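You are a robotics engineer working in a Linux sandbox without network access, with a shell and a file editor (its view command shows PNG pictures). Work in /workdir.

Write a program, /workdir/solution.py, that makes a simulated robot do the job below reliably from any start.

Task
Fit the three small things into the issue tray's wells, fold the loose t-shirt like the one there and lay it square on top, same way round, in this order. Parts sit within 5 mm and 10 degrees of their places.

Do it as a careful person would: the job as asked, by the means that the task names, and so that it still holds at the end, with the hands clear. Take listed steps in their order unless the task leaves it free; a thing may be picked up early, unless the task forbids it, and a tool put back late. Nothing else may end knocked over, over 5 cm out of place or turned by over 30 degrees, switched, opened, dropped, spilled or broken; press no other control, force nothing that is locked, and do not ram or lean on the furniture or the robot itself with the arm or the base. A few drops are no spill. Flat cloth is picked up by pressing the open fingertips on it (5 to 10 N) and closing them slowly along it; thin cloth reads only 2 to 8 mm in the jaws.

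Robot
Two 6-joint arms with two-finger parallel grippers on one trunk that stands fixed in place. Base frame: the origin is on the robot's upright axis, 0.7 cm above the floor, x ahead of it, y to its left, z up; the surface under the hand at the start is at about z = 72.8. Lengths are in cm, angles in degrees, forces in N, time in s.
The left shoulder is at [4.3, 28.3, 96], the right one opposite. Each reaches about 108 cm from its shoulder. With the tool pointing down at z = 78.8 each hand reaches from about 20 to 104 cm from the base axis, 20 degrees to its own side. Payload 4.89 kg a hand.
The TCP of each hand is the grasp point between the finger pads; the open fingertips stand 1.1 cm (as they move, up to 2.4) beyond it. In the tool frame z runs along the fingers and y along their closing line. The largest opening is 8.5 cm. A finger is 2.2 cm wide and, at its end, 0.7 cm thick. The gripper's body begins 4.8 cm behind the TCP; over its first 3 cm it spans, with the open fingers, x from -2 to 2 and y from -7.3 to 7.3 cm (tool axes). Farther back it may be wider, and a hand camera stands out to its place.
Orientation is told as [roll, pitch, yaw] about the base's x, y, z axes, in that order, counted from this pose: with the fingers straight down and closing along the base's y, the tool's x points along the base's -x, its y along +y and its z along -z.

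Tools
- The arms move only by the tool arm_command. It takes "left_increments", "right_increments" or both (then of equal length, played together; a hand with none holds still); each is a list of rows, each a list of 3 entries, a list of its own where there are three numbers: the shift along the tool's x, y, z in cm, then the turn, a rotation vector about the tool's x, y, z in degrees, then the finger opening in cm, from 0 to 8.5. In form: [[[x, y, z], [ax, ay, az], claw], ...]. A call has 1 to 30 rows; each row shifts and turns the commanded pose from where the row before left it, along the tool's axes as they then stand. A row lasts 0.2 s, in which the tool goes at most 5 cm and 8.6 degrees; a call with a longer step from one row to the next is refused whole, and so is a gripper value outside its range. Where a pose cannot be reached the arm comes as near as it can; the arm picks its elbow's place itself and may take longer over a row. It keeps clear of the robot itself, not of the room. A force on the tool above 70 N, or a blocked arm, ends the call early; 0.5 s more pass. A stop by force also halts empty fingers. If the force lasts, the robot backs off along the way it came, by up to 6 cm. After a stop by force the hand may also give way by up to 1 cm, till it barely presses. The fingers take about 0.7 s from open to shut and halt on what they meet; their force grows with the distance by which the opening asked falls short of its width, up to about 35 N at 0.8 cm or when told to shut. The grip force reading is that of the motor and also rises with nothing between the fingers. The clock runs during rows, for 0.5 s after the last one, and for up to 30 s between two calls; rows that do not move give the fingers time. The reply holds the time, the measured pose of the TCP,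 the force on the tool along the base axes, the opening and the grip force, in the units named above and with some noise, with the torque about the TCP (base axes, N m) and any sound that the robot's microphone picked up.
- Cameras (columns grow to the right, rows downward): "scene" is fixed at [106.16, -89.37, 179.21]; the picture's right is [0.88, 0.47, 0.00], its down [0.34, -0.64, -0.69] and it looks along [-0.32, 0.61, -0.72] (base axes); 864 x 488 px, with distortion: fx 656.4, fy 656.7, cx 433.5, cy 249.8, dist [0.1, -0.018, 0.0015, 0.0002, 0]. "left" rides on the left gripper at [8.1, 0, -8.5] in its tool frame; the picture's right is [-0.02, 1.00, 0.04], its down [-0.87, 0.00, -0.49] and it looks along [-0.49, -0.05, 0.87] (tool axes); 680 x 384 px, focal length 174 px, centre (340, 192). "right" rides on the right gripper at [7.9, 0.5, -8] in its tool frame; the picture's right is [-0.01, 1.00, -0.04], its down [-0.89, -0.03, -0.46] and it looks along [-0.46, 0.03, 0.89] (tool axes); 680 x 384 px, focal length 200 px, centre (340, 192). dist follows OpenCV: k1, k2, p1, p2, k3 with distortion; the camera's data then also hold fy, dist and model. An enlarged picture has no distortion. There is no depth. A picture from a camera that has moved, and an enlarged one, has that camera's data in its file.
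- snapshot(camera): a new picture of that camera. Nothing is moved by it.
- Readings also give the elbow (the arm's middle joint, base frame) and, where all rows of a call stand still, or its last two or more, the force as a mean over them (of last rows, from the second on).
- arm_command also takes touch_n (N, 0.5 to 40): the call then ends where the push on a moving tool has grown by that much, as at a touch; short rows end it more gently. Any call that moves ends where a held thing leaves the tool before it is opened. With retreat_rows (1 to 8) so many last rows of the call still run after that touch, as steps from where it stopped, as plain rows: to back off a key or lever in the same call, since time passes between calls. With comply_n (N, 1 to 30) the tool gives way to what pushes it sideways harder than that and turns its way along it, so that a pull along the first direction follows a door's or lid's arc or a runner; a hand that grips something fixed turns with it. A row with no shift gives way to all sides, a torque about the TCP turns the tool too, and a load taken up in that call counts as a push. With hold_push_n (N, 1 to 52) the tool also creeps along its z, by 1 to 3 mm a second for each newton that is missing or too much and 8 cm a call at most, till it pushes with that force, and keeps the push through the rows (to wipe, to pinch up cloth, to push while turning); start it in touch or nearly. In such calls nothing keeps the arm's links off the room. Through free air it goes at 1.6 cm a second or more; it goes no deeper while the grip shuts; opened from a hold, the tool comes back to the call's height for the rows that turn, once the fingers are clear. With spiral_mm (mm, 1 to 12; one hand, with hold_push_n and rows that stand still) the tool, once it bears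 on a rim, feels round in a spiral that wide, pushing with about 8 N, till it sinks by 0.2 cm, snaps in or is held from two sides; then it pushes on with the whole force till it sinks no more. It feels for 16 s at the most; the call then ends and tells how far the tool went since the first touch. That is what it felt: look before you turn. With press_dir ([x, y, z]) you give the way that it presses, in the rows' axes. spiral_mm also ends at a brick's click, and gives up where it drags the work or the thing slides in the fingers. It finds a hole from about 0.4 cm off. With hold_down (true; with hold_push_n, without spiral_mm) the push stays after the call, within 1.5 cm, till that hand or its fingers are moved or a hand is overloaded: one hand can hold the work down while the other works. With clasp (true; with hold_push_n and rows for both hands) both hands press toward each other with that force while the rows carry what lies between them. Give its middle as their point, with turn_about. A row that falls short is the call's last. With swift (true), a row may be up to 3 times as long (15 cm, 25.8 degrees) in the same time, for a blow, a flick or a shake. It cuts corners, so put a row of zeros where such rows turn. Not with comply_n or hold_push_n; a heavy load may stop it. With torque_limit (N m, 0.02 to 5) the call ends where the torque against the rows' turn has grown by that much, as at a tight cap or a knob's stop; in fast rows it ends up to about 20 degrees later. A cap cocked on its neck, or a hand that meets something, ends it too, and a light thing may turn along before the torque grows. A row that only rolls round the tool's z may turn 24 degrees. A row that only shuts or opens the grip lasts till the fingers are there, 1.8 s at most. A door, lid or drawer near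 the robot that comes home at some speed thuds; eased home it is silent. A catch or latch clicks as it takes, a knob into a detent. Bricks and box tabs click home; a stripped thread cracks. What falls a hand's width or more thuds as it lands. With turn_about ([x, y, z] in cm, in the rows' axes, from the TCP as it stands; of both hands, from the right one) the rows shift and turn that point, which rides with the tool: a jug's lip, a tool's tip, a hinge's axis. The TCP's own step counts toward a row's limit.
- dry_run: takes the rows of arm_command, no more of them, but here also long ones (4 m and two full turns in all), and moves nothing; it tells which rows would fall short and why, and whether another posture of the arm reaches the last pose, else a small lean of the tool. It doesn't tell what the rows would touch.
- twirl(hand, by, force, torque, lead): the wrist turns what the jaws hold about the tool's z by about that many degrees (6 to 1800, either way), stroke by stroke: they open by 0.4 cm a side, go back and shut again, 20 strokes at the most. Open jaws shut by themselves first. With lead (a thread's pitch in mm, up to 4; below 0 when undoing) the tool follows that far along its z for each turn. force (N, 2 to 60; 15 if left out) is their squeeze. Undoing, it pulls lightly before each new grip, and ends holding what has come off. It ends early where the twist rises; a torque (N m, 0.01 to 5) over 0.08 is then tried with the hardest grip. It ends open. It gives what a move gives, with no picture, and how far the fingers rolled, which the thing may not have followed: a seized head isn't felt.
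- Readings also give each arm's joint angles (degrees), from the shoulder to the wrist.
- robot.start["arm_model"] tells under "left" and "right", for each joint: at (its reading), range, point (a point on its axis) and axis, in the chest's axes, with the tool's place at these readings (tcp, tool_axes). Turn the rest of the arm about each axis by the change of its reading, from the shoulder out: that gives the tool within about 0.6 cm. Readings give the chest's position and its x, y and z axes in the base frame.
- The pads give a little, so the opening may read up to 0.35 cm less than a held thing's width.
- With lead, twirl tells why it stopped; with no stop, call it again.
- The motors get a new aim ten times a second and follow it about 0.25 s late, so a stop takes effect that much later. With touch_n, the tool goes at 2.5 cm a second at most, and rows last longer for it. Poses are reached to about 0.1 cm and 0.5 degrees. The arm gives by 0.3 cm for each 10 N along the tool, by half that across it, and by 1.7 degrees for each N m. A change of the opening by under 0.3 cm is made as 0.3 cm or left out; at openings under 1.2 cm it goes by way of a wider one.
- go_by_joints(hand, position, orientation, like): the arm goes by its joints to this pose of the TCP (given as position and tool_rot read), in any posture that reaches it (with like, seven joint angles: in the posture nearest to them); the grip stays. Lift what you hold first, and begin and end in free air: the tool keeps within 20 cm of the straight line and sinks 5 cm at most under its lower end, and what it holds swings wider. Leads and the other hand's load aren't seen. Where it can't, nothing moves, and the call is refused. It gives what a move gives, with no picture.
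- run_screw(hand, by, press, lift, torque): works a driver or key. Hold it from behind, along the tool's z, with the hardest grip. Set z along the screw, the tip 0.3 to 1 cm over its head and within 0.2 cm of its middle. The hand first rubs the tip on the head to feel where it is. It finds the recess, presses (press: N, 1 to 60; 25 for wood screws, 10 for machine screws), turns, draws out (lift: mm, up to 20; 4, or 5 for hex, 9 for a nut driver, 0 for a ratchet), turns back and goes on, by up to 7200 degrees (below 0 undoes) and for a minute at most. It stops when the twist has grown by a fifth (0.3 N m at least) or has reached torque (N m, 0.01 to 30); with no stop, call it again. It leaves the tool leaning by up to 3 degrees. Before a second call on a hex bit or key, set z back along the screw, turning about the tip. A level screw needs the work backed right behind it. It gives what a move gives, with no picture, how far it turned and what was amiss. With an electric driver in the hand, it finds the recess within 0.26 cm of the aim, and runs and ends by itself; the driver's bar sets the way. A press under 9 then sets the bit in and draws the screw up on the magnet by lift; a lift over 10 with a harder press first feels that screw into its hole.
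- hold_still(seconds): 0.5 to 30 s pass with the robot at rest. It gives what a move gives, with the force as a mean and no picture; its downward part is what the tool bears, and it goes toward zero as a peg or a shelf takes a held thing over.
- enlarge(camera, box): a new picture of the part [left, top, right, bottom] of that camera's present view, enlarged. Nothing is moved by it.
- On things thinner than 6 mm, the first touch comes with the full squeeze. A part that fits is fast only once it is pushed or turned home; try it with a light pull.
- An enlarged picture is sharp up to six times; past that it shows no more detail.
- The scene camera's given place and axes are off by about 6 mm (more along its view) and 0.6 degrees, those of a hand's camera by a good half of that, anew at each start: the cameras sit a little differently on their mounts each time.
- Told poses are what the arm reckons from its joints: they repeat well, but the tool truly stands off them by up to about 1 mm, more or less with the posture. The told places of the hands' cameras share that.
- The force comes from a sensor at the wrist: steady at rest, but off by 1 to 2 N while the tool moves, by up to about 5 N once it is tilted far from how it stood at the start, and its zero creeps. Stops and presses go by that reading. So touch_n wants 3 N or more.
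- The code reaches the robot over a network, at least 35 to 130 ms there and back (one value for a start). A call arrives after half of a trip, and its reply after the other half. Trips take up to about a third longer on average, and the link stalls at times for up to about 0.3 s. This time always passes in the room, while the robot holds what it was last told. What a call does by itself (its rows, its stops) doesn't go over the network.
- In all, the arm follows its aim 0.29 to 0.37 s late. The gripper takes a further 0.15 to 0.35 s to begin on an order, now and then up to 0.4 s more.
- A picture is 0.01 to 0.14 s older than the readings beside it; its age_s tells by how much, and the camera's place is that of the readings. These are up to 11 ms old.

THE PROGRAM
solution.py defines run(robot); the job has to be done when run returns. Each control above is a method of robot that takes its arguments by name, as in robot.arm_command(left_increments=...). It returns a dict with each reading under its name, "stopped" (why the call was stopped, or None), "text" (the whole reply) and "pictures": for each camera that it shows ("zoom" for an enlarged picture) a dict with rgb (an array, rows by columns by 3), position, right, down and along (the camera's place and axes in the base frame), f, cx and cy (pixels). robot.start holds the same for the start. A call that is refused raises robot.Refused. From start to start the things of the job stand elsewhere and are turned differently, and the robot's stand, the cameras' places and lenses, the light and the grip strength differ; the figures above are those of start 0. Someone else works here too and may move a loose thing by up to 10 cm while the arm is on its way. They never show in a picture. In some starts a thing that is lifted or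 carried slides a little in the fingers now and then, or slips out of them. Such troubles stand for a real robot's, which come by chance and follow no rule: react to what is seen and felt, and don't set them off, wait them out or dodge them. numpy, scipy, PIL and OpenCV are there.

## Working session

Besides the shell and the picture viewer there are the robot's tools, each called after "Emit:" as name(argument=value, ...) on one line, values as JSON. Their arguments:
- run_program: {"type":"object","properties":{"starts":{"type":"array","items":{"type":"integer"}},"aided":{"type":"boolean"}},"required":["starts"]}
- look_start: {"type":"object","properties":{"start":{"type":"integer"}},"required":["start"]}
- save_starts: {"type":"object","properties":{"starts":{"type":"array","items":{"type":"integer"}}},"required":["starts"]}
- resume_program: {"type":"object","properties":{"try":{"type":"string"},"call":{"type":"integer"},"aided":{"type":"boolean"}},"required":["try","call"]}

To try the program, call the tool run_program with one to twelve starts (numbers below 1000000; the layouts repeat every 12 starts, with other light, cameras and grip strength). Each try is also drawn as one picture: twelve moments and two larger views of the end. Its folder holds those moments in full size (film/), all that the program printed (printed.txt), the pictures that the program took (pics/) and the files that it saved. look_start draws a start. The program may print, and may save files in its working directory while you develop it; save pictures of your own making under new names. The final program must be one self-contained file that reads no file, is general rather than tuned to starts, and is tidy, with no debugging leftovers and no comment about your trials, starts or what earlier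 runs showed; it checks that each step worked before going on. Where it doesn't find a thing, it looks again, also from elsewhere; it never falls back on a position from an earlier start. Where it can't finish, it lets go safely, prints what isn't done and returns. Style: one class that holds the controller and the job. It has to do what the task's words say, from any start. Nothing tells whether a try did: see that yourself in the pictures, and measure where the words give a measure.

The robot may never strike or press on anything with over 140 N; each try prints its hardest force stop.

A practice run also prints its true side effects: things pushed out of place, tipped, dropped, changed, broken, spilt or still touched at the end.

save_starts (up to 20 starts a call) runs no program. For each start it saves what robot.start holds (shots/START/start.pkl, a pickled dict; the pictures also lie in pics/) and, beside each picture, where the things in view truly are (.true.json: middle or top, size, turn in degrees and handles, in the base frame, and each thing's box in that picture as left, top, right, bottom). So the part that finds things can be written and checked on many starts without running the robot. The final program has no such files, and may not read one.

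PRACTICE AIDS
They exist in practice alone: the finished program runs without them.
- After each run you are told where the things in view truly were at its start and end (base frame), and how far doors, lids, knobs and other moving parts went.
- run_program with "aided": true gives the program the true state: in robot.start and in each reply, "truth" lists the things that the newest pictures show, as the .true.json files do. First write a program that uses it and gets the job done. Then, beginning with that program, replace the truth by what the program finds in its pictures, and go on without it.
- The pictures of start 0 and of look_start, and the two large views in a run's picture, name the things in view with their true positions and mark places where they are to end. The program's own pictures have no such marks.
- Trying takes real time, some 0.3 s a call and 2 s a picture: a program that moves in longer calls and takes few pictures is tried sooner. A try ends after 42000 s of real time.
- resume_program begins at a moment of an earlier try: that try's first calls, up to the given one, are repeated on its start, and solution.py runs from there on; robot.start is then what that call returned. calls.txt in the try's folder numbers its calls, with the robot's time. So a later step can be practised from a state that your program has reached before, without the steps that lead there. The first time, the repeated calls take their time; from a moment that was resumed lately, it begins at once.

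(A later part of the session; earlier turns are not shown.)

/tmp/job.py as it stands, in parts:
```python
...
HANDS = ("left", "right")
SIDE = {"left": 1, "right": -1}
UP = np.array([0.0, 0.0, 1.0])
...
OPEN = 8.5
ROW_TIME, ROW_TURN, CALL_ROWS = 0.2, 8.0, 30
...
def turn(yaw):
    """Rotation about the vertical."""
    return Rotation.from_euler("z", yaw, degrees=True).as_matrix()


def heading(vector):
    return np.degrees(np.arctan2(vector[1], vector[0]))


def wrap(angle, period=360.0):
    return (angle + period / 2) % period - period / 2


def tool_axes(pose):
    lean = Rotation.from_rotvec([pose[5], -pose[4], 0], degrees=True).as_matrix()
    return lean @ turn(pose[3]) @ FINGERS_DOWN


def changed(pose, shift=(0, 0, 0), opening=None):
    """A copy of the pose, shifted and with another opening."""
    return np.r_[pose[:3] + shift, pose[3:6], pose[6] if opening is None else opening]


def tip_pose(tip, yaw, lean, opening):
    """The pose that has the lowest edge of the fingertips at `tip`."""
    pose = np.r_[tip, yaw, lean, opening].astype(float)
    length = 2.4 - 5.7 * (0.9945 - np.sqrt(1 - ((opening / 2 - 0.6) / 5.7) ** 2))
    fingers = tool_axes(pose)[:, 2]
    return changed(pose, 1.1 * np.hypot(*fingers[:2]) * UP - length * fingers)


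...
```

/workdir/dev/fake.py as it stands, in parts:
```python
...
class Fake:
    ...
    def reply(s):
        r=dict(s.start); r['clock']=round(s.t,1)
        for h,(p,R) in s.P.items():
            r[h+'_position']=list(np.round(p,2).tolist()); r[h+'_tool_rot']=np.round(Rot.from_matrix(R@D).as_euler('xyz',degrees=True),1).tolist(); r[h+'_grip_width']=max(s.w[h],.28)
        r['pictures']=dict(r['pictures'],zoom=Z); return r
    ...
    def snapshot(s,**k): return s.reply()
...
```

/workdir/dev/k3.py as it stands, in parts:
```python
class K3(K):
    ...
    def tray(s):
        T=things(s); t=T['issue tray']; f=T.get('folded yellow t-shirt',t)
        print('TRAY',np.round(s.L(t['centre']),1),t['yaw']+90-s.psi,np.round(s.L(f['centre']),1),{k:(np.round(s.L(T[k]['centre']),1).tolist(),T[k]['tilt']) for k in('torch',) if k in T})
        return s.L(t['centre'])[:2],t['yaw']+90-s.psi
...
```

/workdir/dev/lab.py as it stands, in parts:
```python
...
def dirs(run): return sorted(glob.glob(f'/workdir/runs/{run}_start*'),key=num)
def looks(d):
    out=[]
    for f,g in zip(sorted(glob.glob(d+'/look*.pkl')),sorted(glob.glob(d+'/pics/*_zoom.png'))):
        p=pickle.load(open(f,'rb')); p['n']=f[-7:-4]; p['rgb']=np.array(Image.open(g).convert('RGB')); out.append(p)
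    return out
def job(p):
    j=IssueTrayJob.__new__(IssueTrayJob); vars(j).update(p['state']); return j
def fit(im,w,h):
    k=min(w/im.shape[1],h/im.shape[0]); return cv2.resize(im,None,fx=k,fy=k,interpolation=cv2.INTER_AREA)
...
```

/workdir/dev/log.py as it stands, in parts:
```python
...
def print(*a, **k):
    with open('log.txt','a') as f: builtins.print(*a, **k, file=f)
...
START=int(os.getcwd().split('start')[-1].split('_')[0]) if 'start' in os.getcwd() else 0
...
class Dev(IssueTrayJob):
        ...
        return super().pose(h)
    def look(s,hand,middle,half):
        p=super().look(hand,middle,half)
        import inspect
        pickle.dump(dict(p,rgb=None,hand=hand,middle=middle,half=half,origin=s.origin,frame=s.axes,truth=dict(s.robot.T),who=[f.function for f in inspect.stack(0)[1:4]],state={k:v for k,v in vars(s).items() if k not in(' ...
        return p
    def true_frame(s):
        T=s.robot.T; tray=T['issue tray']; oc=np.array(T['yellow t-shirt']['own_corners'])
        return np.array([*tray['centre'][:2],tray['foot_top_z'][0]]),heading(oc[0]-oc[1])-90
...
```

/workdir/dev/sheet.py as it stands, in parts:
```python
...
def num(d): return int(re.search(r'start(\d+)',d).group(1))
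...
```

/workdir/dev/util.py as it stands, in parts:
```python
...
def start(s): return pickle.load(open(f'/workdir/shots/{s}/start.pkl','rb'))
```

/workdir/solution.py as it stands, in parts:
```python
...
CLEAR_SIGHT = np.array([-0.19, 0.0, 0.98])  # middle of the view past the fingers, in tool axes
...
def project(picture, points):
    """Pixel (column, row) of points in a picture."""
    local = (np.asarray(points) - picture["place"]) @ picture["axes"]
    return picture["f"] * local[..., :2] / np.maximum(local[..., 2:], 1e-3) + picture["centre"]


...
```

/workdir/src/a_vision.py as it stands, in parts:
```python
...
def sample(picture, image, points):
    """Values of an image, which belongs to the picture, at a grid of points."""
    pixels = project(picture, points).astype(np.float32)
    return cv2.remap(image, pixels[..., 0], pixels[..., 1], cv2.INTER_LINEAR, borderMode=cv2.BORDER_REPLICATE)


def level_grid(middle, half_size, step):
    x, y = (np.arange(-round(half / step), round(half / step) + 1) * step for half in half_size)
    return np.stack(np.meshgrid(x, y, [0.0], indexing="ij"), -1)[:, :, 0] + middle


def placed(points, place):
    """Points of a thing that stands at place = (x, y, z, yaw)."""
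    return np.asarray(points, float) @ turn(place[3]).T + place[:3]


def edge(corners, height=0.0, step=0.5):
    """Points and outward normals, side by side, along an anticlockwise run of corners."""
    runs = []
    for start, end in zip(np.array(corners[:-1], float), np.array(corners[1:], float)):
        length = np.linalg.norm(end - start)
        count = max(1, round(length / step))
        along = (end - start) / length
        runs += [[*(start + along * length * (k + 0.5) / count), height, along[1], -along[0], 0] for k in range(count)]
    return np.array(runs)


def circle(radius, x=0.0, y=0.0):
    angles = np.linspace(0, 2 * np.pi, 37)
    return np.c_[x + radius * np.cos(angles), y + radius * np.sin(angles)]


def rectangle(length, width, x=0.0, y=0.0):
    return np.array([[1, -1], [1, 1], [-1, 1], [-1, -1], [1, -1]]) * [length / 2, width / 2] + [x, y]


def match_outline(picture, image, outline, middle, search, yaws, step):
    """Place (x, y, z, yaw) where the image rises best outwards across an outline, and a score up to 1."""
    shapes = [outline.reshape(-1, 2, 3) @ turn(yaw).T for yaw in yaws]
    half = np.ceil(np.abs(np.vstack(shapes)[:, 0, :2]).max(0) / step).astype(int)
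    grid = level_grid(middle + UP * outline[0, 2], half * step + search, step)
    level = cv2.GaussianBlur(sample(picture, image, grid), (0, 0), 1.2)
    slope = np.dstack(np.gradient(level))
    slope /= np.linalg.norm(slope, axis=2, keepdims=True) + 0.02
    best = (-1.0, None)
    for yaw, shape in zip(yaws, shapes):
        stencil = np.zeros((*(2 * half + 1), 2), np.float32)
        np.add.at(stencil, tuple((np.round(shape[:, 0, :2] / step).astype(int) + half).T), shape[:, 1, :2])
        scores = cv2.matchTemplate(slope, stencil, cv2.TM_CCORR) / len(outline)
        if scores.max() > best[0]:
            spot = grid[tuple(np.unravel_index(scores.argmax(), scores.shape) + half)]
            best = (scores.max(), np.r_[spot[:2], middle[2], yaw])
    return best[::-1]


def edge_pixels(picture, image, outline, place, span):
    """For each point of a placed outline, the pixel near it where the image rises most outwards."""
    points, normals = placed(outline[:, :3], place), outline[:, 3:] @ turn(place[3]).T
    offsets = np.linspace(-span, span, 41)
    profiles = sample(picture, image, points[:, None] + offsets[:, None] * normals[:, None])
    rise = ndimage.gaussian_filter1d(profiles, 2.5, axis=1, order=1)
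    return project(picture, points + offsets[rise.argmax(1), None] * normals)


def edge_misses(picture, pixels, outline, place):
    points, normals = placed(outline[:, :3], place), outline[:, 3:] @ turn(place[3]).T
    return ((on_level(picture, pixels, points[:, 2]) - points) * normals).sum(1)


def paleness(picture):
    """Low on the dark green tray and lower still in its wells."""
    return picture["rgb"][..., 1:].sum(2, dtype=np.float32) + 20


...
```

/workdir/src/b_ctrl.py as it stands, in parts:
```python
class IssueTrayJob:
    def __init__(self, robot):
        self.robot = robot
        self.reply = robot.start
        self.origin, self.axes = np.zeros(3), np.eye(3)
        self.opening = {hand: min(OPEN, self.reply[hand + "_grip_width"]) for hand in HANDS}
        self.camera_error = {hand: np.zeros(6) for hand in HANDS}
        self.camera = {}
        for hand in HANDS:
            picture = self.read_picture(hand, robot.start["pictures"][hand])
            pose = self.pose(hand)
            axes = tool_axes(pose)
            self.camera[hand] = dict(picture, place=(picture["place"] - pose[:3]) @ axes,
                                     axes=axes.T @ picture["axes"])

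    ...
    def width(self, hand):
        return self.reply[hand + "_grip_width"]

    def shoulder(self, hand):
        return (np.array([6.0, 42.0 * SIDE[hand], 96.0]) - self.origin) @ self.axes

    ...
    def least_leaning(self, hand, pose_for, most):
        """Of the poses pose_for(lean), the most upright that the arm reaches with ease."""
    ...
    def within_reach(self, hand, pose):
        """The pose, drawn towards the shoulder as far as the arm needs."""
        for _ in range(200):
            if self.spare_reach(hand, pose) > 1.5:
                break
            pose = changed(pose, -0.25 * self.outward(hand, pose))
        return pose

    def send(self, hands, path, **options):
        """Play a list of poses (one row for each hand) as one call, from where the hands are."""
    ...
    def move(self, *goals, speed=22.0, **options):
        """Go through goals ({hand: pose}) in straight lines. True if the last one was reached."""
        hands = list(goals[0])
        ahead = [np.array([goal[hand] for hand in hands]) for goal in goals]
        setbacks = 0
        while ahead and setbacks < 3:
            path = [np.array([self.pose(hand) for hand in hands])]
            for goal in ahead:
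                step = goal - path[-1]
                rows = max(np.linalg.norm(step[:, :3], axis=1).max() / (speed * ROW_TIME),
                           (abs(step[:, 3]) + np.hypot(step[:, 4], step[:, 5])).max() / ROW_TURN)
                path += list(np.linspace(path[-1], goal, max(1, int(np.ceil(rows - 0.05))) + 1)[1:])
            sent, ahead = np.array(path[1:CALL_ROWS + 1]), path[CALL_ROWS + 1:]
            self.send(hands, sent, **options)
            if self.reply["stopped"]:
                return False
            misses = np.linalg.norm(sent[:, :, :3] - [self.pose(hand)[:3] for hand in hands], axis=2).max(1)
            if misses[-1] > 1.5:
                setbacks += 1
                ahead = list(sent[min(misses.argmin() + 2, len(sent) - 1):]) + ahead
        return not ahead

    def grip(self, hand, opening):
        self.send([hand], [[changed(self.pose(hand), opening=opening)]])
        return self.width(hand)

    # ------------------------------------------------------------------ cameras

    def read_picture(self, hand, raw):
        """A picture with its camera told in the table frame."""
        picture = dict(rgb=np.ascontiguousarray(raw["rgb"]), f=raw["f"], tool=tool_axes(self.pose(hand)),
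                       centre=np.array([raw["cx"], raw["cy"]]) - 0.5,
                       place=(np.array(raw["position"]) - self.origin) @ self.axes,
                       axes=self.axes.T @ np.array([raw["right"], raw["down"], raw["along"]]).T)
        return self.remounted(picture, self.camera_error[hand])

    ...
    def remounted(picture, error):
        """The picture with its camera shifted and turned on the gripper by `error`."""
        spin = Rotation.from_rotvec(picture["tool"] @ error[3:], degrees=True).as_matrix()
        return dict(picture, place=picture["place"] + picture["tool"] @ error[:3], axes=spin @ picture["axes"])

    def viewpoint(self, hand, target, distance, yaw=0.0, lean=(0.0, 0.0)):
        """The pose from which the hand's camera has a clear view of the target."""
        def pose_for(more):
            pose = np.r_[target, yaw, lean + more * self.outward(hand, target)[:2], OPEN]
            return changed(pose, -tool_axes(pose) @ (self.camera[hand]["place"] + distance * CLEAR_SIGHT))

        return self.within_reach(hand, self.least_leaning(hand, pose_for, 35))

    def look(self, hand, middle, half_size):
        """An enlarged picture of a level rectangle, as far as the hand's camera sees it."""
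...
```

View /workdir/pics/o.png

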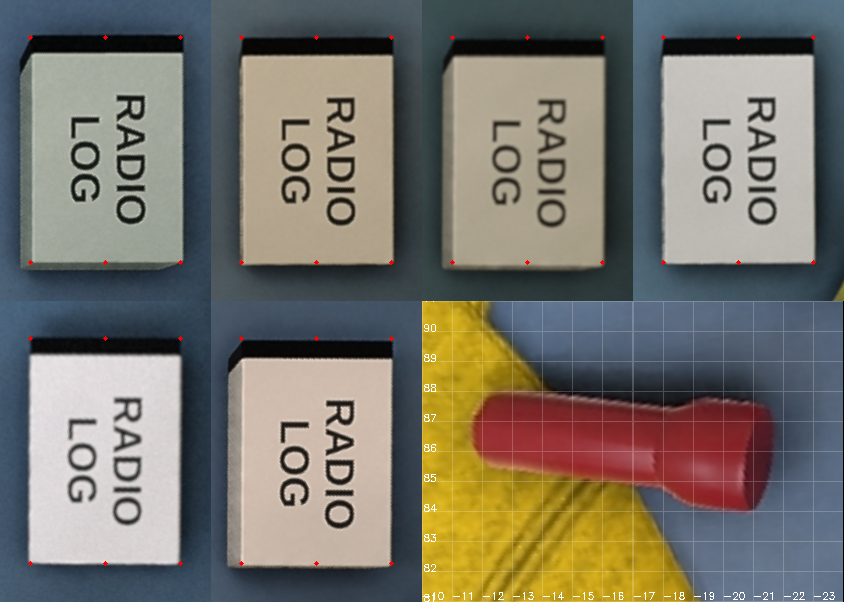

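```bash
cd /workdir && python - <<'E'
p='src/a_vision.py'; s=open(p).read()
s=s[:s.index('def paleness')]+'''def colours(picture):
    return cv2.split(cv2.GaussianBlur(picture["rgb"].astype(np.float32), (0, 0), 0.8))


def paleness(picture):
    _, green, blue = colours(picture)
    return np.log(green + blue + 20)


def yellowness(picture):
    red, green, blue = colours(picture)
    return (np.minimum(red, green) - blue) / (red + green + blue + 30)


def orangeness(picture):
    red, green, _ = colours(picture)
    return np.maximum(red - 1.25 * green, 0) / 100


def redness(picture):
    red, green, _ = colours(picture)
    return np.maximum(red - 1.7 * green, 0) / 100


def whiteness(picture):
    return np.log(np.min(colours(picture), axis=0) + 100)


'''
s=s.replace('"""Points and outward normals, side by side, along an anticlockwise run of corners."""','"""An outline: points along a run of corners, each with the normal to its left."""')
s=s.replace('along[1], -along[0], 0]','-along[1], along[0], 0]')
s=s.replace('rises best outwards across an outline','rises best along an outline\'s normals').replace('rises most outwards','rises most')
open(p,'w').write(s)
p='src/b_ctrl.py'; s=open(p).read()
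s=s.replace('''                path += list(np.linspace(path[-1], goal, max(1, int(np.ceil(rows - 0.05))) + 1)[1:])
''','''                step[:, 6] = 0
                path += list(np.linspace(goal - step, goal, max(1, int(np.ceil(rows - 0.1))) + 1)[1:])
''')
s=s.replace('''        self.camera = {}
''','''        self.undone = [f"the {name} is not in its well" for name in THINGS] + [SHIRT_UNDONE]
        self.tray = np.zeros(4)
        self.held = None
        self.camera = {}
''')
s=s.replace('''    def grip(self, hand, opening):
        self.send([hand], [[changed(self.pose(hand), opening=opening)]])
        return self.width(hand)
''','''    def go(self, *goals, **options):
        """A move through free air, which has to work."""
        if not self.move(*goals, **options):
            raise RuntimeError(f"an arm did not get to its place ({self.reply['stopped'] or 'out of reach'})")

    def lower(self, hand, pose):
        """Go down to a pose, feeling the last of the way. Gives the height still missing."""
        if self.pose(hand)[2] > pose[2] + 3:
            self.move({hand: changed(pose, 3 * UP)})
        self.move({hand: pose}, speed=2.0, touch_n=5.0)
        return self.pose(hand)[2] - pose[2]

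    def rise(self, hands, height):
        self.move({hand: self.within_reach(hand, changed(self.pose(hand), height * UP)) for hand in hands})

    def grip(self, hands, opening):
        self.send(hands, [[changed(self.pose(hand), opening=opening) for hand in hands]])

    def let_go(self, hands, opening, height=13.0):
        self.grip(hands, opening)
        self.rise(hands, height)

    def grasp_pose(self, hand, tip, yaw, opening, lean=0.0):
        """A pose whose closing line is level: the hand leans only along its yaw."""
        along = turn(yaw)[:, 0]
        along = along[:2] * np.sign(along @ self.outward(hand, tip))
        return self.least_leaning(hand, lambda more: tip_pose(tip, yaw, (lean + more) * along, opening), 36 - lean)

    def park(self, hand):
        """Take a hand out of the other's way."""
        self.go({hand: np.r_[self.shoulder(hand) + (46, 18 * SIDE[hand], 16), 0, 0, 0, OPEN]})
''')
s+='''    def fit(self, pictures, shade, outline, guess, search, yaws, least, calibrate=False):
        """Place of an outline seen in several pictures (and the camera's error), or None if they disagree."""
        found = []
        for picture in pictures:
            image = shade(picture)
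            place, score = match_outline(picture, image, outline, guess[:3], search, yaws, 0.12)
            if score < least:
                return None
            found.append(edge_pixels(picture, image, outline, place, 0.35))

        def misses(change):
            error = change[4:] * calibrate
            parts = [edge_misses(self.remounted(picture, error), pixels, outline, place + change[:4])
                     for picture, pixels in zip(pictures, found)]
            return np.r_[np.concatenate(parts) / 0.05, change[3] / 3, change[4:] / 0.35]

        result = least_squares(misses, least_squares(misses, np.zeros(10), loss="soft_l1").x, loss="cauchy")
        if np.mean(abs(result.fun) < 3) < 0.6:
            return None
        return np.r_[place + result.x[:4], result.x[4:]] if calibrate else place + result.x[:4]

'''
open(p,'w').write(s)
E
cat > src/a_world.py <<'E'
# The tray, about its middle.
TRAY_HALF = np.array([26.5, 17.5])
DECK, WELL_FLOOR = 1.45, 0.6
RIM_HOLD = np.array([-13.0, 17.25, 0.9])
TRAY_DRAWN = np.array([-11.5, 13.5, 0.0, 0.0])  # where both hands reach all of the pile
WELLS = np.vstack([edge(corners[::-1], DECK) for corners in
                   (circle(2.0, -21.5, -11), circle(2.95, -21.5, -1), rectangle(5.5, 8, -21.5, 10))])
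PILE_NEAR, PILE_FAR, PILE_HALF = -13.1, 21.0, 13.5
PILE = edge([(PILE_NEAR, -PILE_HALF), (18.7, -PILE_HALF), (19.2, -9), (PILE_FAR, -7.2), (19.6, -3), (19.6, 3),
             (PILE_FAR, 7.2), (19.2, 9), (18.7, PILE_HALF), (PILE_NEAR, PILE_HALF), (PILE_NEAR, -PILE_HALF)], 1.9)

# The small things: the place of the well, the width gripped, the fingertips' height over the
# foot, and what shows from above.
THINGS = {
    "torch": dict(
        well=np.array([-21.5, -11, WELL_FLOOR, 0]), width=2.7, tips=5.0, round=True,
        shade=redness, yaws=[0.0], outline=edge(circle(0.67)[::-1], 9.3)),
    "log book": dict(
        well=np.array([-21.5, 10, WELL_FLOOR, -90]), width=5.0, tips=0.5, round=False,
        shade=whiteness, yaws=np.arange(-180, 180, 5.0),
        outline=np.vstack([edge(rectangle(6.95, 5, 0.275), 1.8, 0.4), edge([(-3.2, 2.5), (-3.2, -2.5)], 1.8, 0.25)])),
    "earpiece case": dict(
        well=np.array([-21.5, -1, WELL_FLOOR, -90]), width=5.4, tips=0.6, round=True,
        shade=orangeness, yaws=np.arange(-180, 0, 6.0),
        outline=np.vstack([edge(circle(2.7), 2.3), edge(rectangle(3, 0.5)[::-1], 2.3, 0.8)])),
}
FALLEN_TORCH = dict(
    THINGS["torch"], tips=0.4, round=False, yaws=np.arange(-180, 180, 5.0),
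    outline=edge([(-3.7, 1.3), (-3.7, -1.3), (2.1, -1.3), (3.3, -1.8), (5.3, -1.8), (5.3, 1.8), (3.3, 1.8),
                  (2.1, 1.3), (-3.7, 1.3)], 1.6))
FALLEN_FOOT = np.array([5.3, 0.0, 1.85])
SEARCH_SPOTS = [(3, 26), (-18, 68), (-18, 36), (-14, 0), (10, 0), (5, 55), (-15, 88)]

# The loose shirt: its shoulders and sleeves about the point between the collar's tips, and
# its hem about the hem's middle.
SLEEVES = np.vstack([edge([(-30.9, -29.2), (-17.2, -37.7), (-5.9, -21.1), (-3.3, -15)], 0.4),
                     edge([(-11.5, 29.4), (-17.2, 37.7), (-30.9, 29.2)], 0.4)])
HEM = edge([(-5, -24.7), (0, -24.7), (0, 24.7), (-5, 24.7)], 0.3)
PRINT_TO_COLLAR = 24.2
SHOULDER_HOLD = (-7.6, 19.0)
SHEETS = {2: (0.25, 0.5), 4: (0.63, 1.3)}  # what the jaws read with so many sheets pinched
SHIRT_UNDONE = "the t-shirt is not folded neatly onto the pile"


E
cat > src/c_tray.py <<'E'
    # ------------------------------------------------------------------ the tray

    def find_pile(self, spot, search, yaws):
        """The tray's place as the folded shirt in it tells, or None."""
        self.go({"right": self.viewpoint("right", spot + (4, 0, 0), 48)})
        picture = self.look("right", spot + (4, 0, 0), np.add(search, 18))
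        step = 0.2 if max(search) < 10 else 0.4
        place, score = match_outline(picture, yellowness(picture), PILE, spot, search, yaws, step)
        return place if score > 0.4 else None

    def survey(self):
        """Find the tray, set the table frame on it and learn how the right camera sits."""
        self.rise(HANDS, 8)
        self.park("left")
        for y in (-44, -20, -64, -44):
            rough = self.find_pile(np.array([85.0, y, 73.3]), (16, 20), np.arange(-36, 37, 1.5))
            if rough is None:
                continue
            deck = placed((-21.5, 0, DECK), rough)
            pictures = []
            for distance, yaw, lean in ((32, 0, 0), (27, -70, 0), (22, 0, 25), (24, 0, -20), (27, 70, 0)):
                self.go({"right": self.viewpoint("right", deck, distance, rough[3] + yaw, (lean, 0))})
                pictures.append(self.look("right", deck, (7, 17)))
            fitted = self.fit(pictures, paleness, WELLS, rough, (5, 5), rough[3] + np.arange(-5, 6), 0.35, True)
            if fitted is not None:
                self.origin, self.axes, self.camera_error["right"] = fitted[:3], turn(fitted[3]), fitted[4:]
                return
        raise RuntimeError("the tray was not found")

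    def find_tray(self):
        """Bring the tray's place up to date from its wells."""
        deck = placed((-21.5, 0, DECK), self.tray)
        for distance in (30, 38):
            self.go({"right": self.viewpoint("right", deck, distance)})
            place = self.fit([self.look("right", deck, (8, 18))], paleness, WELLS, self.tray, (4, 4),
                             self.tray[3] + np.arange(-8, 9), 0.3)
            if place is not None:
                self.tray = place * (1, 1, 0, 1)
                return
        raise RuntimeError("the tray is not where it was slid to")

    def slide_tray(self, goal, tolerance):
        """Slide the tray by its rim till its wells are this near to where the goal has them."""
        for _ in range(3):
            miss = placed(WELLS[:, :3], goal) - placed(WELLS[:, :3], self.tray)
            if np.linalg.norm(miss, axis=1).max() < tolerance:
                return
            hold = tip_pose(placed(RIM_HOLD, self.tray), self.tray[3], (0, 0), 2.6)
            self.go({"right": changed(hold, 12 * UP)})
            if self.lower("right", hold) < 0.5:
                self.grip(["right"], 0)
                if 0.2 < self.width("right") < 0.8:
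                    way = placed(RIM_HOLD, goal) - placed(RIM_HOLD, self.tray)
                    pose = changed(self.pose("right"), way * (1 + 0.3 / max(np.linalg.norm(way), 0.3)))
                    pose[3] += goal[3] - self.tray[3]
                    self.move({"right": pose}, speed=6.0)
                    self.tray = goal + np.r_[(self.pose("right") - pose)[:2], 0, 0]
            self.let_go(["right"], 2.2)
            self.find_tray()

E
cat > src/d_small.py <<'E'
    # ------------------------------------------------------------------ the small things

    def inspect(self, thing, guess):
        """The place of a thing near the guess, from two close views, or None."""
        outward = self.outward("right", guess)
        middle = guess[:3] + thing["outline"][0, 2] * UP
        pictures = []
        for side in (12, -12):
            lean = side * np.cross(UP, outward)[:2]
            self.go({"right": self.viewpoint("right", guess[:3] + 3 * UP, 24, heading(outward), lean)})
            pictures.append(self.look("right", middle, (6, 6)))
        return self.fit(pictures, thing["shade"], thing["outline"], guess, (3, 3), thing["yaws"], 0.5)

    def find(self, name, last_seen):
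        """Search the table, beginning where the thing was last. Gives (how it lies, place) or None."""
        ways = [THINGS[name]] + [FALLEN_TORCH] * (name == "torch")
        for spot in last_seen + SEARCH_SPOTS:
            spot = np.r_[spot[:2], 0.0]
            self.go({"right": self.viewpoint("right", spot, 40, heading(self.outward("right", spot)) / 2)})
            picture = self.look("right", spot, (17, 22))
            sightings = []
            for thing in ways:
                image = thing["shade"](picture)
                sightings += [(thing, *match_outline(picture, image, thing["outline"], spot + height * UP,
                                                     (15, 20), thing["yaws"], 0.2)) for height in (0, 1.8)]
            thing, place, score = max(sightings, key=lambda sighting: sighting[2])
            place = self.inspect(thing, place) if score > 0.5 else None
            if place is not None:
                return thing, place
        return None

    def grasp_yaw(self, thing, place):
        """A yaw from which the fingers can close on the thing, clear of the tray's rim."""
        facing = heading(self.outward("right", place))
        if not thing["round"]:
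            return facing + wrap(place[3] - facing, 180)

        def room(yaw):
            fingers = placed([(x, y * (thing["width"] / 2 + 2), 0) for x in (-1.1, 1.1) for y in (-1, 1)],
                             np.r_[place[:3], yaw])
            return min(0.5, abs((abs(fingers[:, :2]) - TRAY_HALF).max(1).min()))

        return max(facing + np.array([0, 30, -30, 60, -60]), key=room)

    def grasp(self, thing, place, lean=0.0):
        """Close the right hand on a thing. True if it is between the fingers."""
        foot = np.r_[place[:2], place[2] if place[2] > 0.35 else 0.0]
        pose = self.grasp_pose("right", foot + thing["tips"] * UP, self.grasp_yaw(thing, place), thing["width"], lean)
        pose[6] = min(OPEN, thing["width"] + 2.4)
        self.go({"right": self.within_reach("right", changed(pose, 9 * UP))})
        if self.lower("right", pose) < 0.4:
            self.grip(["right"], thing["width"] - 1)
            if self.holds(thing):
                return True
        self.let_go(["right"], pose[6])
        return False

    def holds(self, thing):
        return abs(self.width("right") - thing["width"]) < 0.5

    def turn_torch(self, place):
        """Lay the fallen torch down again with its head away from the arm."""
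        if self.grasp(FALLEN_TORCH, place):
            down = self.pose("right")
            spin = np.clip(wrap(heading(self.outward("right", place)) - place[3]), -100, 100)
            turned = np.r_[down[:3], down[3] + spin, turn(spin)[:2, :2] @ down[4:6], down[6]]
            turned = self.within_reach("right", turned)
            if self.move({"right": changed(down, 4 * UP)}, {"right": changed(turned, 4 * UP)}):
                self.lower("right", turned)
            self.let_go(["right"], FALLEN_TORCH["width"] + 2)

    def bring_to_well(self, thing, place):
        """Pick a thing up, lower it into its well and let go."""
        fallen = thing is FALLEN_TORCH
        if not self.grasp(thing, place, 30.0 if fallen else 0.0):
            return
        picked = self.pose("right")
        foot = placed(FALLEN_FOOT * fallen, np.r_[place[:2], place[2] if place[2] > 0.35 else 0.0, place[3]])
        foot = (foot - picked[:3]) @ tool_axes(picked) * (1, 0, 1)
        if fallen:
            seated = np.r_[thing["well"][:3], 0, np.hypot(*picked[4:6]) - 93, 0, picked[6]]
        else:
            spin = wrap(thing["well"][3] - place[3], 180)
            seated = np.r_[thing["well"][:3], picked[3] + spin, turn(spin)[:2, :2] @ picked[4:6], picked[6]]
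            seated[2] = max(WELL_FLOOR, DECK - thing["tips"])
        seated = changed(seated, 0.05 * UP - tool_axes(seated) @ foot)
        lifted = self.within_reach("right", changed(picked, (11 if fallen else 5) * UP))
        if self.move({"right": lifted}, {"right": changed(seated, 4.5 * UP)}, speed=16.0) and self.holds(thing):
            if self.lower("right", seated) > 0.25 and self.holds(thing):
                down = (-UP @ tool_axes(seated)).tolist()
                self.send(["right"], [[self.pose("right")]] * 2, hold_push_n=5.0, spiral_mm=5.0, press_dir=down)
        self.let_go(["right"], thing["width"] + 1.4)

    def is_seated(self, thing, place):
        miss = place - thing["well"]
        square = thing["round"] or abs(wrap(miss[3], 180)) < 8
        return thing is not FALLEN_TORCH and square and np.hypot(*miss[:2]) < 0.48 and miss[2] < 0.3

    def seat(self, name):
        """Get a thing into its well, going after it if it is moved or slips."""
        last_seen = []
        for _ in range(7):
            sighting = self.find(name, last_seen)
            if sighting is None:
                continue
            thing, place = sighting
            last_seen = [place]
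            if thing is FALLEN_TORCH and abs(wrap(place[3] - heading(self.outward("right", place)))) > 60:
                self.turn_torch(place)
                continue
            if not self.is_seated(thing, place):
                self.bring_to_well(thing, place)
                last_seen = [self.pose("right"), place]
                thing = THINGS[name]
                place = self.inspect(thing, thing["well"])
            if place is not None and self.is_seated(thing, place):
                self.undone.remove(f"the {name} is not in its well")
                return

E
cat > src/e_shirt.py <<'E'
    # ------------------------------------------------------------------ the t-shirt

    def pinch(self, spots, yaw, openings, sheets, aside):
        """Pinch up so many sheets at a spot for each hand; a hand that fails tries again a little aside.

        Leaves in self.held, for each hand, the fingertips' place, the yaw and the lean along it.
        """
        spots, openings = dict(zip(HANDS, spots)), dict(zip(HANDS, openings))
        fewest, most = SHEETS[sheets]
        hands, self.held = HANDS, np.zeros((2, 5))
        for shift in (0, 1, -1, 0, 1, -1):
            poses = {}
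            for hand in hands:
                tip = spots[hand] + shift * aside
                poses[hand] = self.grasp_pose(hand, tip + 0.5 * UP, yaw, openings[hand])
                self.held[HANDS.index(hand)] = *tip, yaw, poses[hand][4:6] @ turn(yaw)[:2, 0]
            self.go({hand: self.within_reach(hand, changed(poses[hand], 6 * UP)) for hand in hands})
            self.go(poses)
            closing = np.r_[1, 1, 1, np.linspace(1, 0, sheets + 3)]
            self.send(hands, [[changed(self.pose(hand), opening=openings[hand] * part) for hand in hands]
                              for part in closing], hold_push_n=7.0)
            hands = [hand for hand in HANDS if not fewest <= self.width(hand) <= most]
            if not hands:
                return sum(openings.values())
            for hand in hands:
                openings[hand] += 0.4 if self.width(hand) < fewest else -0.4
            self.let_go(hands, openings[hands[0]], 4)
        raise RuntimeError("the t-shirt could not be pinched up")

    def cloth_pose(self, hand, hold):
        """The pose for a hold (x, y, z, yaw, lean), leaning further out if the arm's reach needs it."""
        wanted = hold[4] * turn(hold[3])[:2, 0]
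        utmost = self.outward(hand, hold)[:2] * np.interp(hold[2], (4, 16, 50), (50, 65, 80))
        return self.least_leaning(
            hand, lambda part: tip_pose(hold[:3], hold[3], wanted + (utmost - wanted) * part / 50, 0), 50)

    def carry(self, *route, speed):
        """Take the pinched cloth through pairs of holds, and see that both hands still have it."""
        goals = []
        for holds in route:
            rows = np.ceil(np.linalg.norm((holds - self.held)[:, :3], axis=1).max() / (speed * ROW_TIME))
            for step in np.linspace(self.held, holds, max(1, int(rows)) + 1)[1:]:
                goals.append({hand: self.cloth_pose(hand, hold) for hand, hold in zip(HANDS, step)})
            self.held = holds
        self.go(*goals)
        if min(self.width(hand) for hand in HANDS) < 0.1:
            raise RuntimeError("the t-shirt slipped from the fingers")

    def shirt_picture(self, middle, attempt):
        self.go({"left": self.viewpoint("left", middle + (0, -6 * attempt, 0), 50 + 4 * attempt)})
        return self.look("left", middle, (24 + 4 * attempt, 42))

    def find_shirt(self):
        """The places of the loose shirt's collar and hem."""
        for attempt in range(3):
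            picture = self.shirt_picture(np.array([-3.0, 56.0, 0.0]), attempt)
            image = yellowness(picture)
            middle = np.array([10.0, 56.0, 0.0])
            collar, score = match_outline(picture, image, SLEEVES, middle, (18, 22), np.arange(-45, 46), 0.3)
            hem, hem_score = match_outline(picture, image, HEM, middle, (18, 22), np.arange(-20, 21), 0.3)
            if score > 0.3 and hem_score > 0.4:
                return collar, hem
        raise RuntimeError("the loose t-shirt was not found")

    @staticmethod
    def cloth_map(picture, middle, half_size):
        """Points of the largest piece of yellow cloth, and the middle of the print on it (or None)."""
        grid = level_grid(middle, half_size, 0.2)
        yellow = sample(picture, yellowness(picture), grid)
        light = sample(picture, sum(colours(picture)[:2]), grid)
        cloth = ndimage.binary_fill_holes(yellow > 0.6 * np.percentile(yellow, 85))
        pieces, _ = ndimage.label(ndimage.binary_opening(cloth, iterations=2))
        cloth = pieces == 1 + np.bincount(pieces.ravel(), minlength=2)[1:].argmax()
        ink = ndimage.binary_erosion(cloth, iterations=4) & (light < 0.6 * ndimage.grey_closing(light, 13))
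        density = ndimage.uniform_filter(ink.astype(float), (56, 64))
        if density.max() < 0.2:
            return grid[cloth], None
        near = (abs(grid - grid[np.unravel_index(density.argmax(), density.shape)]) < (6.5, 7.5, 1)).all(2)
        return grid[cloth], np.percentile(grid[ink & near], (2, 98), axis=0).mean(0)

    def find_doubled_shirt(self):
        """The places of the collar and the hem, and the fold's x, when the shirt lies doubled straight."""
        middle = np.array([-13.0, 62.0, 0.7])
        for attempt in range(3):
            picture = self.shirt_picture(middle, attempt)
            cloth, logo = self.cloth_map(picture, middle, (26, 38))
            hem, score = match_outline(picture, yellowness(picture), HEM, middle + (17, 0, -0.7), (10, 12),
                                       np.arange(-12, 12.1, 0.5), 0.3)
            if logo is not None and score > 0.25:
                fold = np.percentile(cloth[abs(cloth[:, 1] - logo[1] + PILE_HALF) < 3, 0], 0.3)
                return np.array([logo[0] + PRINT_TO_COLLAR, logo[1], 0, 0]), hem, fold
        raise RuntimeError("the t-shirt does not lie doubled with its print up")

    def straighten(self, collar, hem):
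        """Lift the upper half by its shoulders, draw the shirt out and lay that half square on the lower."""
        back, half = SHOULDER_HOLD
        spots = placed([(back, half, 0.3), (back, -half, 0.3)], collar)
        on_lower_half = abs(spots[:, 1] - hem[1]) < 26
        gathered = self.pinch(spots, collar[3], np.where(on_lower_half, 3.7, 4.5), 2, 1.2 * turn(collar[3])[:, 1])
        half = (np.linalg.norm(self.held[0, :2] - self.held[1, :2]) - gathered / 2 + 2.0) / 2
        y = hem[1] + (self.held[:, :3].mean(0) - collar[:3]) @ turn(collar[3])[:, 1]
        leans = np.minimum(self.held[:, 4] + 12, 34)

        def holds(x, z, lean):
            return np.array([(x, y + half, z, 0, lean * leans[0]), (x, y - half, z, 0, lean * leans[1])])

        self.carry(self.held * (1, 1, 1, 0.7, 1) + (-9, 4, 16, 0, 0), holds(-20, 26, 0), speed=20)
        self.carry(holds(-39, 22, 0), speed=20)
        self.carry(holds(-25, 24, 0.5), holds(-10, 14, 1), holds(0, 2, 1), speed=18)
        self.held = None
        self.let_go(HANDS, 3.5)

    def double_shirt(self):
        """Fold the shirt in half, shoulders on hem. Gives the collar's place and the fold's x."""
        self.park("right")
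        collar, hem = self.find_shirt()
        for _ in range(2):
            self.straighten(collar, hem)
            self.go({"right": self.viewpoint("right", RIM_HOLD, 30)})
            collar, hem, fold = self.find_doubled_shirt()
            if abs(collar[0] - fold - PILE_FAR + PILE_NEAR) < 2.2 and -1 < collar[0] - hem[0] < 3.5:
                break
        return collar, fold

    def fold_onto_pile(self, collar, fold, pile):
        """Lift the doubled shirt along one side's crease and lay it on the pile in thirds, front up."""
        crease = collar[1] - PILE_HALF - 0.5
        near, far = fold + 2.5, collar[0] - 5.6
        self.pinch(np.array([(near, crease, 0.6), (far, crease, 0.6)]), 0, (6, 6), 4, np.zeros(3))
        span = far - near + 0.5
        target = (PILE_NEAR + PILE_FAR) / 2 + far - (fold + collar[0]) / 2 + 0.5

        def holds(x, y, z, place):
            return np.c_[placed([(x - span, y, z), (x, y, z)], place), [(place[3], 0)] * 2]

        def over_pile(*points):
            return [holds(target, y, z, pile) for y, z in points]

        self.carry(holds(far, crease + 4, 25, np.zeros(4)), holds(far - 1, crease - 6, 52, np.zeros(4)), speed=21)
        self.carry(*over_pile((10, 55), (-7.5, 54), (-7.5, 54), (-7.5, 54)), speed=15)
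        self.carry(*over_pile((-1.2, 45), (15.3, 27.5)), speed=15)
        self.carry(*over_pile((2.8, 19.5), (-6.2, 11), (-11, 5.5)), speed=15)
        self.held = None
        self.let_go(HANDS, 4)

    def lies_neatly(self, pile):
        """Whether the shirt's edges and print are where the pile's were."""
        middle = placed((4, 0, 4), pile)
        self.go({"right": self.viewpoint("right", middle, 44)})
        cloth, logo = self.cloth_map(self.look("right", middle, (24, 22)), middle, (26, 22))
        if logo is None:
            return False
        cloth, logo = ((points - pile[:3]) @ turn(pile[3]) for points in (cloth, logo))
        edges = np.percentile(cloth[:, :2], (0.1, 99.9), axis=0)
        misses = edges - [(PILE_NEAR, -PILE_HALF), (PILE_FAR, PILE_HALF)]
        return abs(misses).max() < 2.5 and abs(logo[:2] - (PILE_FAR - PRINT_TO_COLLAR, 0)).max() < 2.5

    def stack_shirt(self):
        collar, fold = self.double_shirt()
        self.go({"left": tip_pose((fold - 2, collar[1] - 4, 18), 0, (10, 0), 6)})
        self.slide_tray(TRAY_DRAWN, 3.0)
        for search in (4, 9):
            pile = self.find_pile(self.tray[:3], (search, search), self.tray[3] + np.arange(-6, 6.1, 0.5))
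            if pile is not None:
                break
        else:
            raise RuntimeError("the pile was not found")
        self.fold_onto_pile(collar, fold, pile)
        self.go({"left": self.viewpoint("left", np.array([-28.0, 66.0, 0.0]), 40)})
        if self.lies_neatly(pile):
            self.undone.remove(SHIRT_UNDONE)

E
cat > src/f_run.py <<'E'
    # ------------------------------------------------------------------ the job

    def tidy_up(self):
        """Put down whatever is still held, slide the tray back and take the hands clear."""
        if self.held is not None:
            self.held = None
            self.move({hand: self.cloth_pose(hand, np.r_[self.pose(hand)[:2], 8, 0, 0]) for hand in HANDS}, speed=12.0)
            self.let_go(HANDS, 4)
        self.park("left")
        self.slide_tray(np.zeros(4), 0.3)
        self.go({"right": self.viewpoint("right", np.array([-8.0, 0.0, 0.0]), 45)})

    def work(self):
        self.survey()
        for name in THINGS:
            self.seat(name)
        self.stack_shirt()

    def run(self):
        for part in (self.work, self.tidy_up):
            try:
                part()
            except (RuntimeError, self.robot.Refused) as trouble:
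                print("Stopped:", trouble)
        print("Not done: " + "; ".join(self.undone) if self.undone else "The job is done.")


def run(robot):
    IssueTrayJob(robot).run()
E
cat > /tmp/t5.py <<'E'
import sys,time; sys.path.insert(0,'/workdir/dev')
from lab import *
for d in dirs('011'):
    L=looks(d); o,F=L[2]['origin'],L[2]['frame']; psi=heading(F[:,0]); j=job(L[2]); t=time.time()
    p=L[0]; pl,sc=match_outline(p,yellowness(p),PILE,np.array([85,-44,73.3]),(16,20),np.arange(-36,37,1.5),0.4)
    print(num(d),'pile',(pl-np.r_[o,psi])[[0,1,3]].round(1),round(sc,2),end=' ')
    f=j.fit(L[2:7],paleness,WELLS,np.r_[0,0,73.3-o[2],0],(5,5),np.arange(-5,6),0.35,True); print('wells',placed([-21.5,0,0],f)+[21.5,0,0],end=' ')
    p=L[7]; im=yellowness(p); m=np.array([10.,56,0])
    for O,y in((SLEEVES,45),(HEM,20)):
        pl,sc=match_outline(p,im,O,m,(18,22),np.arange(-y,y+1),.3); print(pl[[0,1,3]].round(1),round(sc,2),end=' ')
    for name,th in[*THINGS.items(),('torch',FALLEN_TORCH)]:
        c=(np.array(p['truth'][name]['centre'])-o)@F; r=[]
        for k,spot in((8,(3,26,0)),(12,(-18,68,0))):
            q=L[k]; pl,sc=match_outline(q,th['shade'](q),th['outline'],np.array(spot,float),(15,20),th['yaws'],.2); r.append(f"{sc:.2f}{'*' if np.hypot(*(pl[:2]-c[:2]))<1 else ''}")
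        print(*r,end='|')
    print(round(time.time()-t,1))
E
python /tmp/t5.py
```

```text
0 pile [-0.1  0.5 -0.3] 0.79 wells [-0.    0.02 -0.1 ] [ 10.3  49.1 -20. ] 0.62 [18.1 61.1 -1. ] 0.77 0.88* 0.00|0.46 0.87*|0.59* 0.00|0.57 0.00|2.2
1 pile [ 0.4 -0.1  0.8] 0.78 wells [-0.03 -0.06 -0.15] [ 10.9  49.1 -22. ] 0.71 [16.9 61.4  0. ] 0.83 0.90* 0.00|0.45 0.89*|0.49 0.00|0.48 0.00|2.2
2 pile [ 1.1  0.5 -0.2] 0.61 wells [ 0.01 -0.   -0.18] [ 10.6  48.8 -22. ] 0.64 [16.6 60.8  0. ] 0.73 0.86* 0.00|0.44 0.87*|0.75* 0.09|0.59 0.00|2.3
3 pile [ 0.4  0.1 -0.5] 0.7 wells [-0.04 -0.05 -0.17] [ 11.5  49.7 -22. ] 0.68 [17.5 62.   0. ] 0.76 0.90* 0.00|0.47 0.86*|0.79* 0.07|0.68 0.00|2.2
4 pile [-0.1  0.  -0.2] 0.69 wells [-0.01 -0.07 -0.07] [ 10.6  48.5 -22. ] 0.62 [16.9 60.8  0. ] 0.75 0.88* 0.00|0.41 0.86*|0.69* 0.00|0.48 0.00|2.3
5 pile [ 0.2 -0.3 -0.3] 0.68 wells [-0.01 -0.05 -0.14] [ 10.6  48.8 -22. ] 0.68 [16.  61.1  0. ] 0.8 0.84* 0.00|0.49 0.88*|0.68* 0.00|0.65 0.00|2.3
6 pile [-0.4  0.3  0.3] 0.76 wells [-0.07  0.   -0.24] [ 10.9  48.8 -22. ] 0.68 [16.9 61.1  0. ] 0.78 0.79* 0.00|0.46 0.89*|0.71* 0.00|0.54* 0.00|2.4
7 pile [ 1.2 -0.1  0.2] 0.66 wells [ 0.03 -0.12 -0.01] [ 10.6  49.1 -22. ] 0.68 [16.6 61.1 -1. ] 0.78 0.92* 0.00|0.47 0.88*|0.73* 0.20|0.51 0.00|2.3
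8 pile [0.  0.1 0.9] 0.71 wells [-0.05 -0.04 -0.16] [ 10.9  49.4 -22. ] 0.67 [16.6 61.4  0. ] 0.78 0.84* 0.00|0.53 0.91*|0.56* 0.00|0.49 0.00|2.3
9 pile [ 0.6 -0.4  0.6] 0.69 wells [ 0.04 -0.04 -0.18] [ 10.6  48.8 -21. ] 0.62 [17.2 61.1  1. ] 0.74 0.84* 0.00|0.43 0.90*|0.68* 0.00|0.46 0.00|2.3
10 pile [0.2 0.1 0.5] 0.77 wells [ 0.02 -0.07 -0.04] [ 11.2  49.1 -21. ] 0.71 [17.2 61.1  1. ] 0.81 0.89* 0.00|0.49 0.88*|0.92* 0.00|0.57* 0.00|2.3
11 pile [0.3 0.5 0.5] 0.74 wells [-0.16 -0.03 -0.19] [ 10.3  48.2 -22. ] 0.67 [16.3 60.5  0. ] 0.79 0.87* 0.00|0.49 0.89*|0.71* 0.00|0.47 0.00|2.3
```

```bash
cd /workdir && cat > dev/ed.py <<'E'
def sub(f,*pairs):
    p='/workdir/'+f; s=open(p).read()
    for a,b in zip(pairs[::2],pairs[1::2]):
        assert s.count(a)==1,(f,s.count(a),a); s=s.replace(a,b)
    open(p,'w').write(s)
def between(f,a,b,new):
    p='/workdir/'+f; s=open(p).read(); i=s.index(a); j=s.index(b,i) if b else len(s); open(p,'w').write(s[:i]+new+s[j:])
E
python - <<'E'
import sys; sys.path.insert(0,'/workdir/dev')
from ed import *
sub('src/a_vision.py','np.log(green + blue + 20)','(green + blue) / 120')
between('src/b_ctrl.py','        self.camera_error = {','    # ----','''        self.undone = [f"the {name} is not in its well" for name in THINGS] + [SHIRT_UNDONE]
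        self.tray = np.zeros(4)
        self.held = None
        self.camera_error = np.zeros(6)
        picture, pose = self.read_picture(robot.start["pictures"]["right"]), self.pose("right")
        self.camera = dict(picture, place=(picture["place"] - pose[:3]) @ tool_axes(pose),
                           axes=tool_axes(pose).T @ picture["axes"])

''')
between('src/b_ctrl.py','    def viewpoint','    def fit','''    def viewpoint(self, target, distance, yaw=0.0, lean=(0.0, 0.0)):
        """The pose from which the camera has a clear view of the target."""
        def pose_for(more):
            pose = np.r_[target, yaw, lean + more * self.outward("right", target)[:2], OPEN]
            return changed(pose, -tool_axes(pose) @ (self.camera["place"] + distance * CLEAR_SIGHT))

        return self.within_reach("right", self.least_leaning("right", pose_for, 35))

    def look(self, middle, half_size, distance, yaw=0.0, lean=(0.0, 0.0)):
        """Go over a level rectangle and take an enlarged picture of it."""
        self.go({"right": self.viewpoint(middle, distance, yaw, lean)})
        pose = self.pose("right")
        corners = middle + np.c_[2 * rectangle(*half_size), np.zeros(5)]
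        pixels = project(self.camera, (corners - pose[:3]) @ tool_axes(pose))
        size = np.array(self.camera["rgb"].shape[1::-1])
        low = np.clip(pixels.min(0), 0, size - 60)
        high = np.clip(pixels.max(0), low + 60, size)
        reply = self.robot.enlarge(camera="right", box=[int(side) for side in (*low, *high)])
        return self.read_picture(reply["pictures"]["zoom"])

''')
sub('src/b_ctrl.py','read_picture(self, hand, raw)','read_picture(self, raw)','tool=tool_axes(self.pose(hand))','tool=tool_axes(self.pose("right"))','self.camera_error[hand]','self.camera_error','-- cameras',"-- the right hand's camera")
sub('src/c_tray.py','''        self.go({"right": self.viewpoint("right", spot + (4, 0, 0), 48)})
        picture = self.look("right", spot + (4, 0, 0), np.add(search, 18))''','''        picture = self.look(spot + (4, 0, 0), np.add(search, 18), 48)''',
'''            pictures = []
            for distance, yaw, lean in ((32, 0, 0), (27, -70, 0), (22, 0, 25), (24, 0, -20), (27, 70, 0)):
                self.go({"right": self.viewpoint("right", deck, distance, rough[3] + yaw, (lean, 0))})
                pictures.append(self.look("right", deck, (7, 17)))''','''            views = ((32, 0, 0), (27, -70, 0), (22, 0, 25), (24, 0, -20), (27, 70, 0))
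            pictures = [self.look(deck, (7, 17), distance, rough[3] + yaw, (lean, 0)) for distance, yaw, lean in views]''',
'self.camera_error["right"]','self.camera_error',
'''            self.go({"right": self.viewpoint("right", deck, distance)})
''','','self.look("right", deck, (8, 18))','self.look(deck, (8, 18), distance)')
between('src/d_small.py','        middle = guess','    def grasp_yaw','''        top = thing["outline"][0, 2]
        pictures = [self.look(guess[:3] + top * UP, (6, 6), 26 - top, heading(outward), side * np.cross(UP, outward)[:2])
                    for side in (12, -12)]
        return self.fit(pictures, thing["shade"], thing["outline"], guess, (3, 3), thing["yaws"], 0.55)

    def find(self, name, last_seen):
        """Search the table, beginning where the thing was last. Gives (how it lies, place) or None."""
        for spot in last_seen + SEARCH_SPOTS:
            spot = np.r_[spot[:2], 0.0]
            picture = self.look(spot, (17, 22), 40, heading(self.outward("right", spot)) / 2)
            for thing in [THINGS[name]] + [FALLEN_TORCH] * (name == "torch"):
                image = thing["shade"](picture)
                matches = [match_outline(picture, image, thing["outline"], spot + height * UP, (15, 20),
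                                         thing["yaws"], 0.2) for height in (0, 1.8)]
                place, score = max(matches, key=lambda match: match[1] - 0.05 * match[0][2])
                place = self.inspect(thing, place) if score > 0.6 else None
                if place is not None:
                    return thing, place
        return None

''')
between('src/e_shirt.py','        self.go({"left": self.viewpoint("left", middle','    def find_shirt','''        return self.look(middle + (-3 * attempt, 0, 0), (24 + 4 * attempt, 40), 48 + 4 * attempt, 10 * attempt)

''')
sub('src/e_shirt.py','''        self.park("right")
''','','''self.go({"right": self.viewpoint("right", RIM_HOLD, 30)})''','self.park_left()',
'''        self.go({"right": self.viewpoint("right", middle, 44)})
''','','self.look("right", middle, (24, 22))','self.look(middle, (24, 22), 44)',
'''        self.go({"left": tip_pose((fold - 2, collar[1] - 4, 18), 0, (10, 0), 6)})
''','','''self.go({"left": self.viewpoint("left", np.array([-28.0, 66.0, 0.0]), 40)})''','self.park_left()')
between('src/b_ctrl.py','    def park','    # ----','''    def park_left(self):
        """Take the left hand out of the right one's way."""
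        self.go({"left": np.r_[self.shoulder("left") + (48, 16, 14), 0, 0, 0, OPEN]})

''')
sub('src/c_tray.py','self.park("left")','self.park_left()')
sub('src/f_run.py','self.park("left")','self.park_left()','self.viewpoint("right", ','self.viewpoint(')
between('dev/log.py','    def look','    def true_frame','''    def look(s,middle,half,*a):
        p=super().look(middle,half,*a)
        import inspect
        pickle.dump(dict(p,rgb=None,middle=middle,half=half,origin=s.origin,frame=s.axes,truth=dict(s.robot.T),who=[f.function for f in inspect.stack(0)[1:4]],state={k:v for k,v in vars(s).items() if k not in('robot','reply','camera')}),open(f'look{s.robot.n:03d}.pkl','wb'))
        return p
    def true(s,name):
        t=s.robot.T.get(name)
        if t is None: return None
        if 'own_corners' in t: return dict(oc=s.L(t['own_corners']).round(1).tolist(),neck=s.L(t['neck']).round(1).tolist(),top=round(t['top_z']-float(s.origin[2]),1),co=s.L(t['corners'])[:,:2].round(1).tolist())
        return np.r_[s.L([*t['centre'][:2],t['foot_top_z'][0]]),t['yaw']-heading(s.axes[:,0]),t['tilt']]
    def inspect(s,thing,guess):
        r=super().inspect(thing,guess); name=[k for k in THINGS if THINGS[k]['shade'] is thing['shade']][0]
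        print('INSPECT',name,'fallen' if thing is FALLEN_TORCH else '',r,'true',s.true(name)); return r
    def carry(s,*a,**k):
        try: super().carry(*a,**k)
        finally: s.robot.snapshot(camera='scene'); print('CARRY',s.true('yellow t-shirt'))
    def pinch(s,*a,**k):
        print('PINCH',*[np.round(x,1).tolist() for x in a]); return super().pinch(*a,**k)
''')
open('/workdir/dev/log.py','a').write('''def traced(name,what):
    def f(s,*a,**k):
        r=getattr(IssueTrayJob,name)(s,*a,**k); print(name.upper(),str(r).replace('array',''),'tray',s.tray,'true',s.true(what)); return r
    setattr(Dev,name,f)
for n in('survey','find_pile','find_tray'): traced(n,'issue tray')
for n in('find_shirt','find_doubled_shirt','lies_neatly'): traced(n,'yellow t-shirt')
def run(robot): Dev(robot).run()
''')
E
cat > dev/c2.py <<'E'
def knock(s):
    t=s.true('torch'); a={60:0,61:90,62:180,63:-30,64:140}[START]
    if a in(0,-30,180) and np.sign(s.true('earpiece case')[0]-t[0])==np.sign(np.cos(np.radians(a))): a=180-a+20
    d=turn(a)[:,0]; yaw=wrap(a,180)
    p=s.grasp_pose('right',t[:3]+7*UP+2.2*d,yaw,0)
    s.go({'right':s.within_reach('right',changed(p,-6*d+8*UP))},{'right':changed(p,-6*d)}); s.move({'right':p},speed=6); s.rise(['right'],10)
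def work(s):
    s.survey()
    if START<65: knock(s)
    for name in THINGS: s.seat(name)
    s.find_shirt()
Dev.work=work
E
cat src/*.py dev/log.py dev/c2.py > solution.py; python -c "
import ast;ast.parse(open('/workdir/solution.py').read())"; python dev/fake.py 0; tail -3 /tmp/fake/x_start0/log.txt | cut -c1-200
```

```text
0 ok 55.6 []
#41 [1s t=50.2] tidy_up>park_left>go n=1 | l [54.0, 58.0, 110.0, -0.0, -0.0, -0.0] F[0.0, 0.0, 0.0] w8.5
#42 [1s t=55.6] tidy_up>go n=24 | r [-8.7, -0.5, 36.2, 0.0, -0.0, -0.0] F[0.0, 0.0, 0.0] w8.5
Not done: the torch is not in its well; the log book is not in its well; the earpiece case is not in its well; the t-shirt is not folded neatly onto the pile
```

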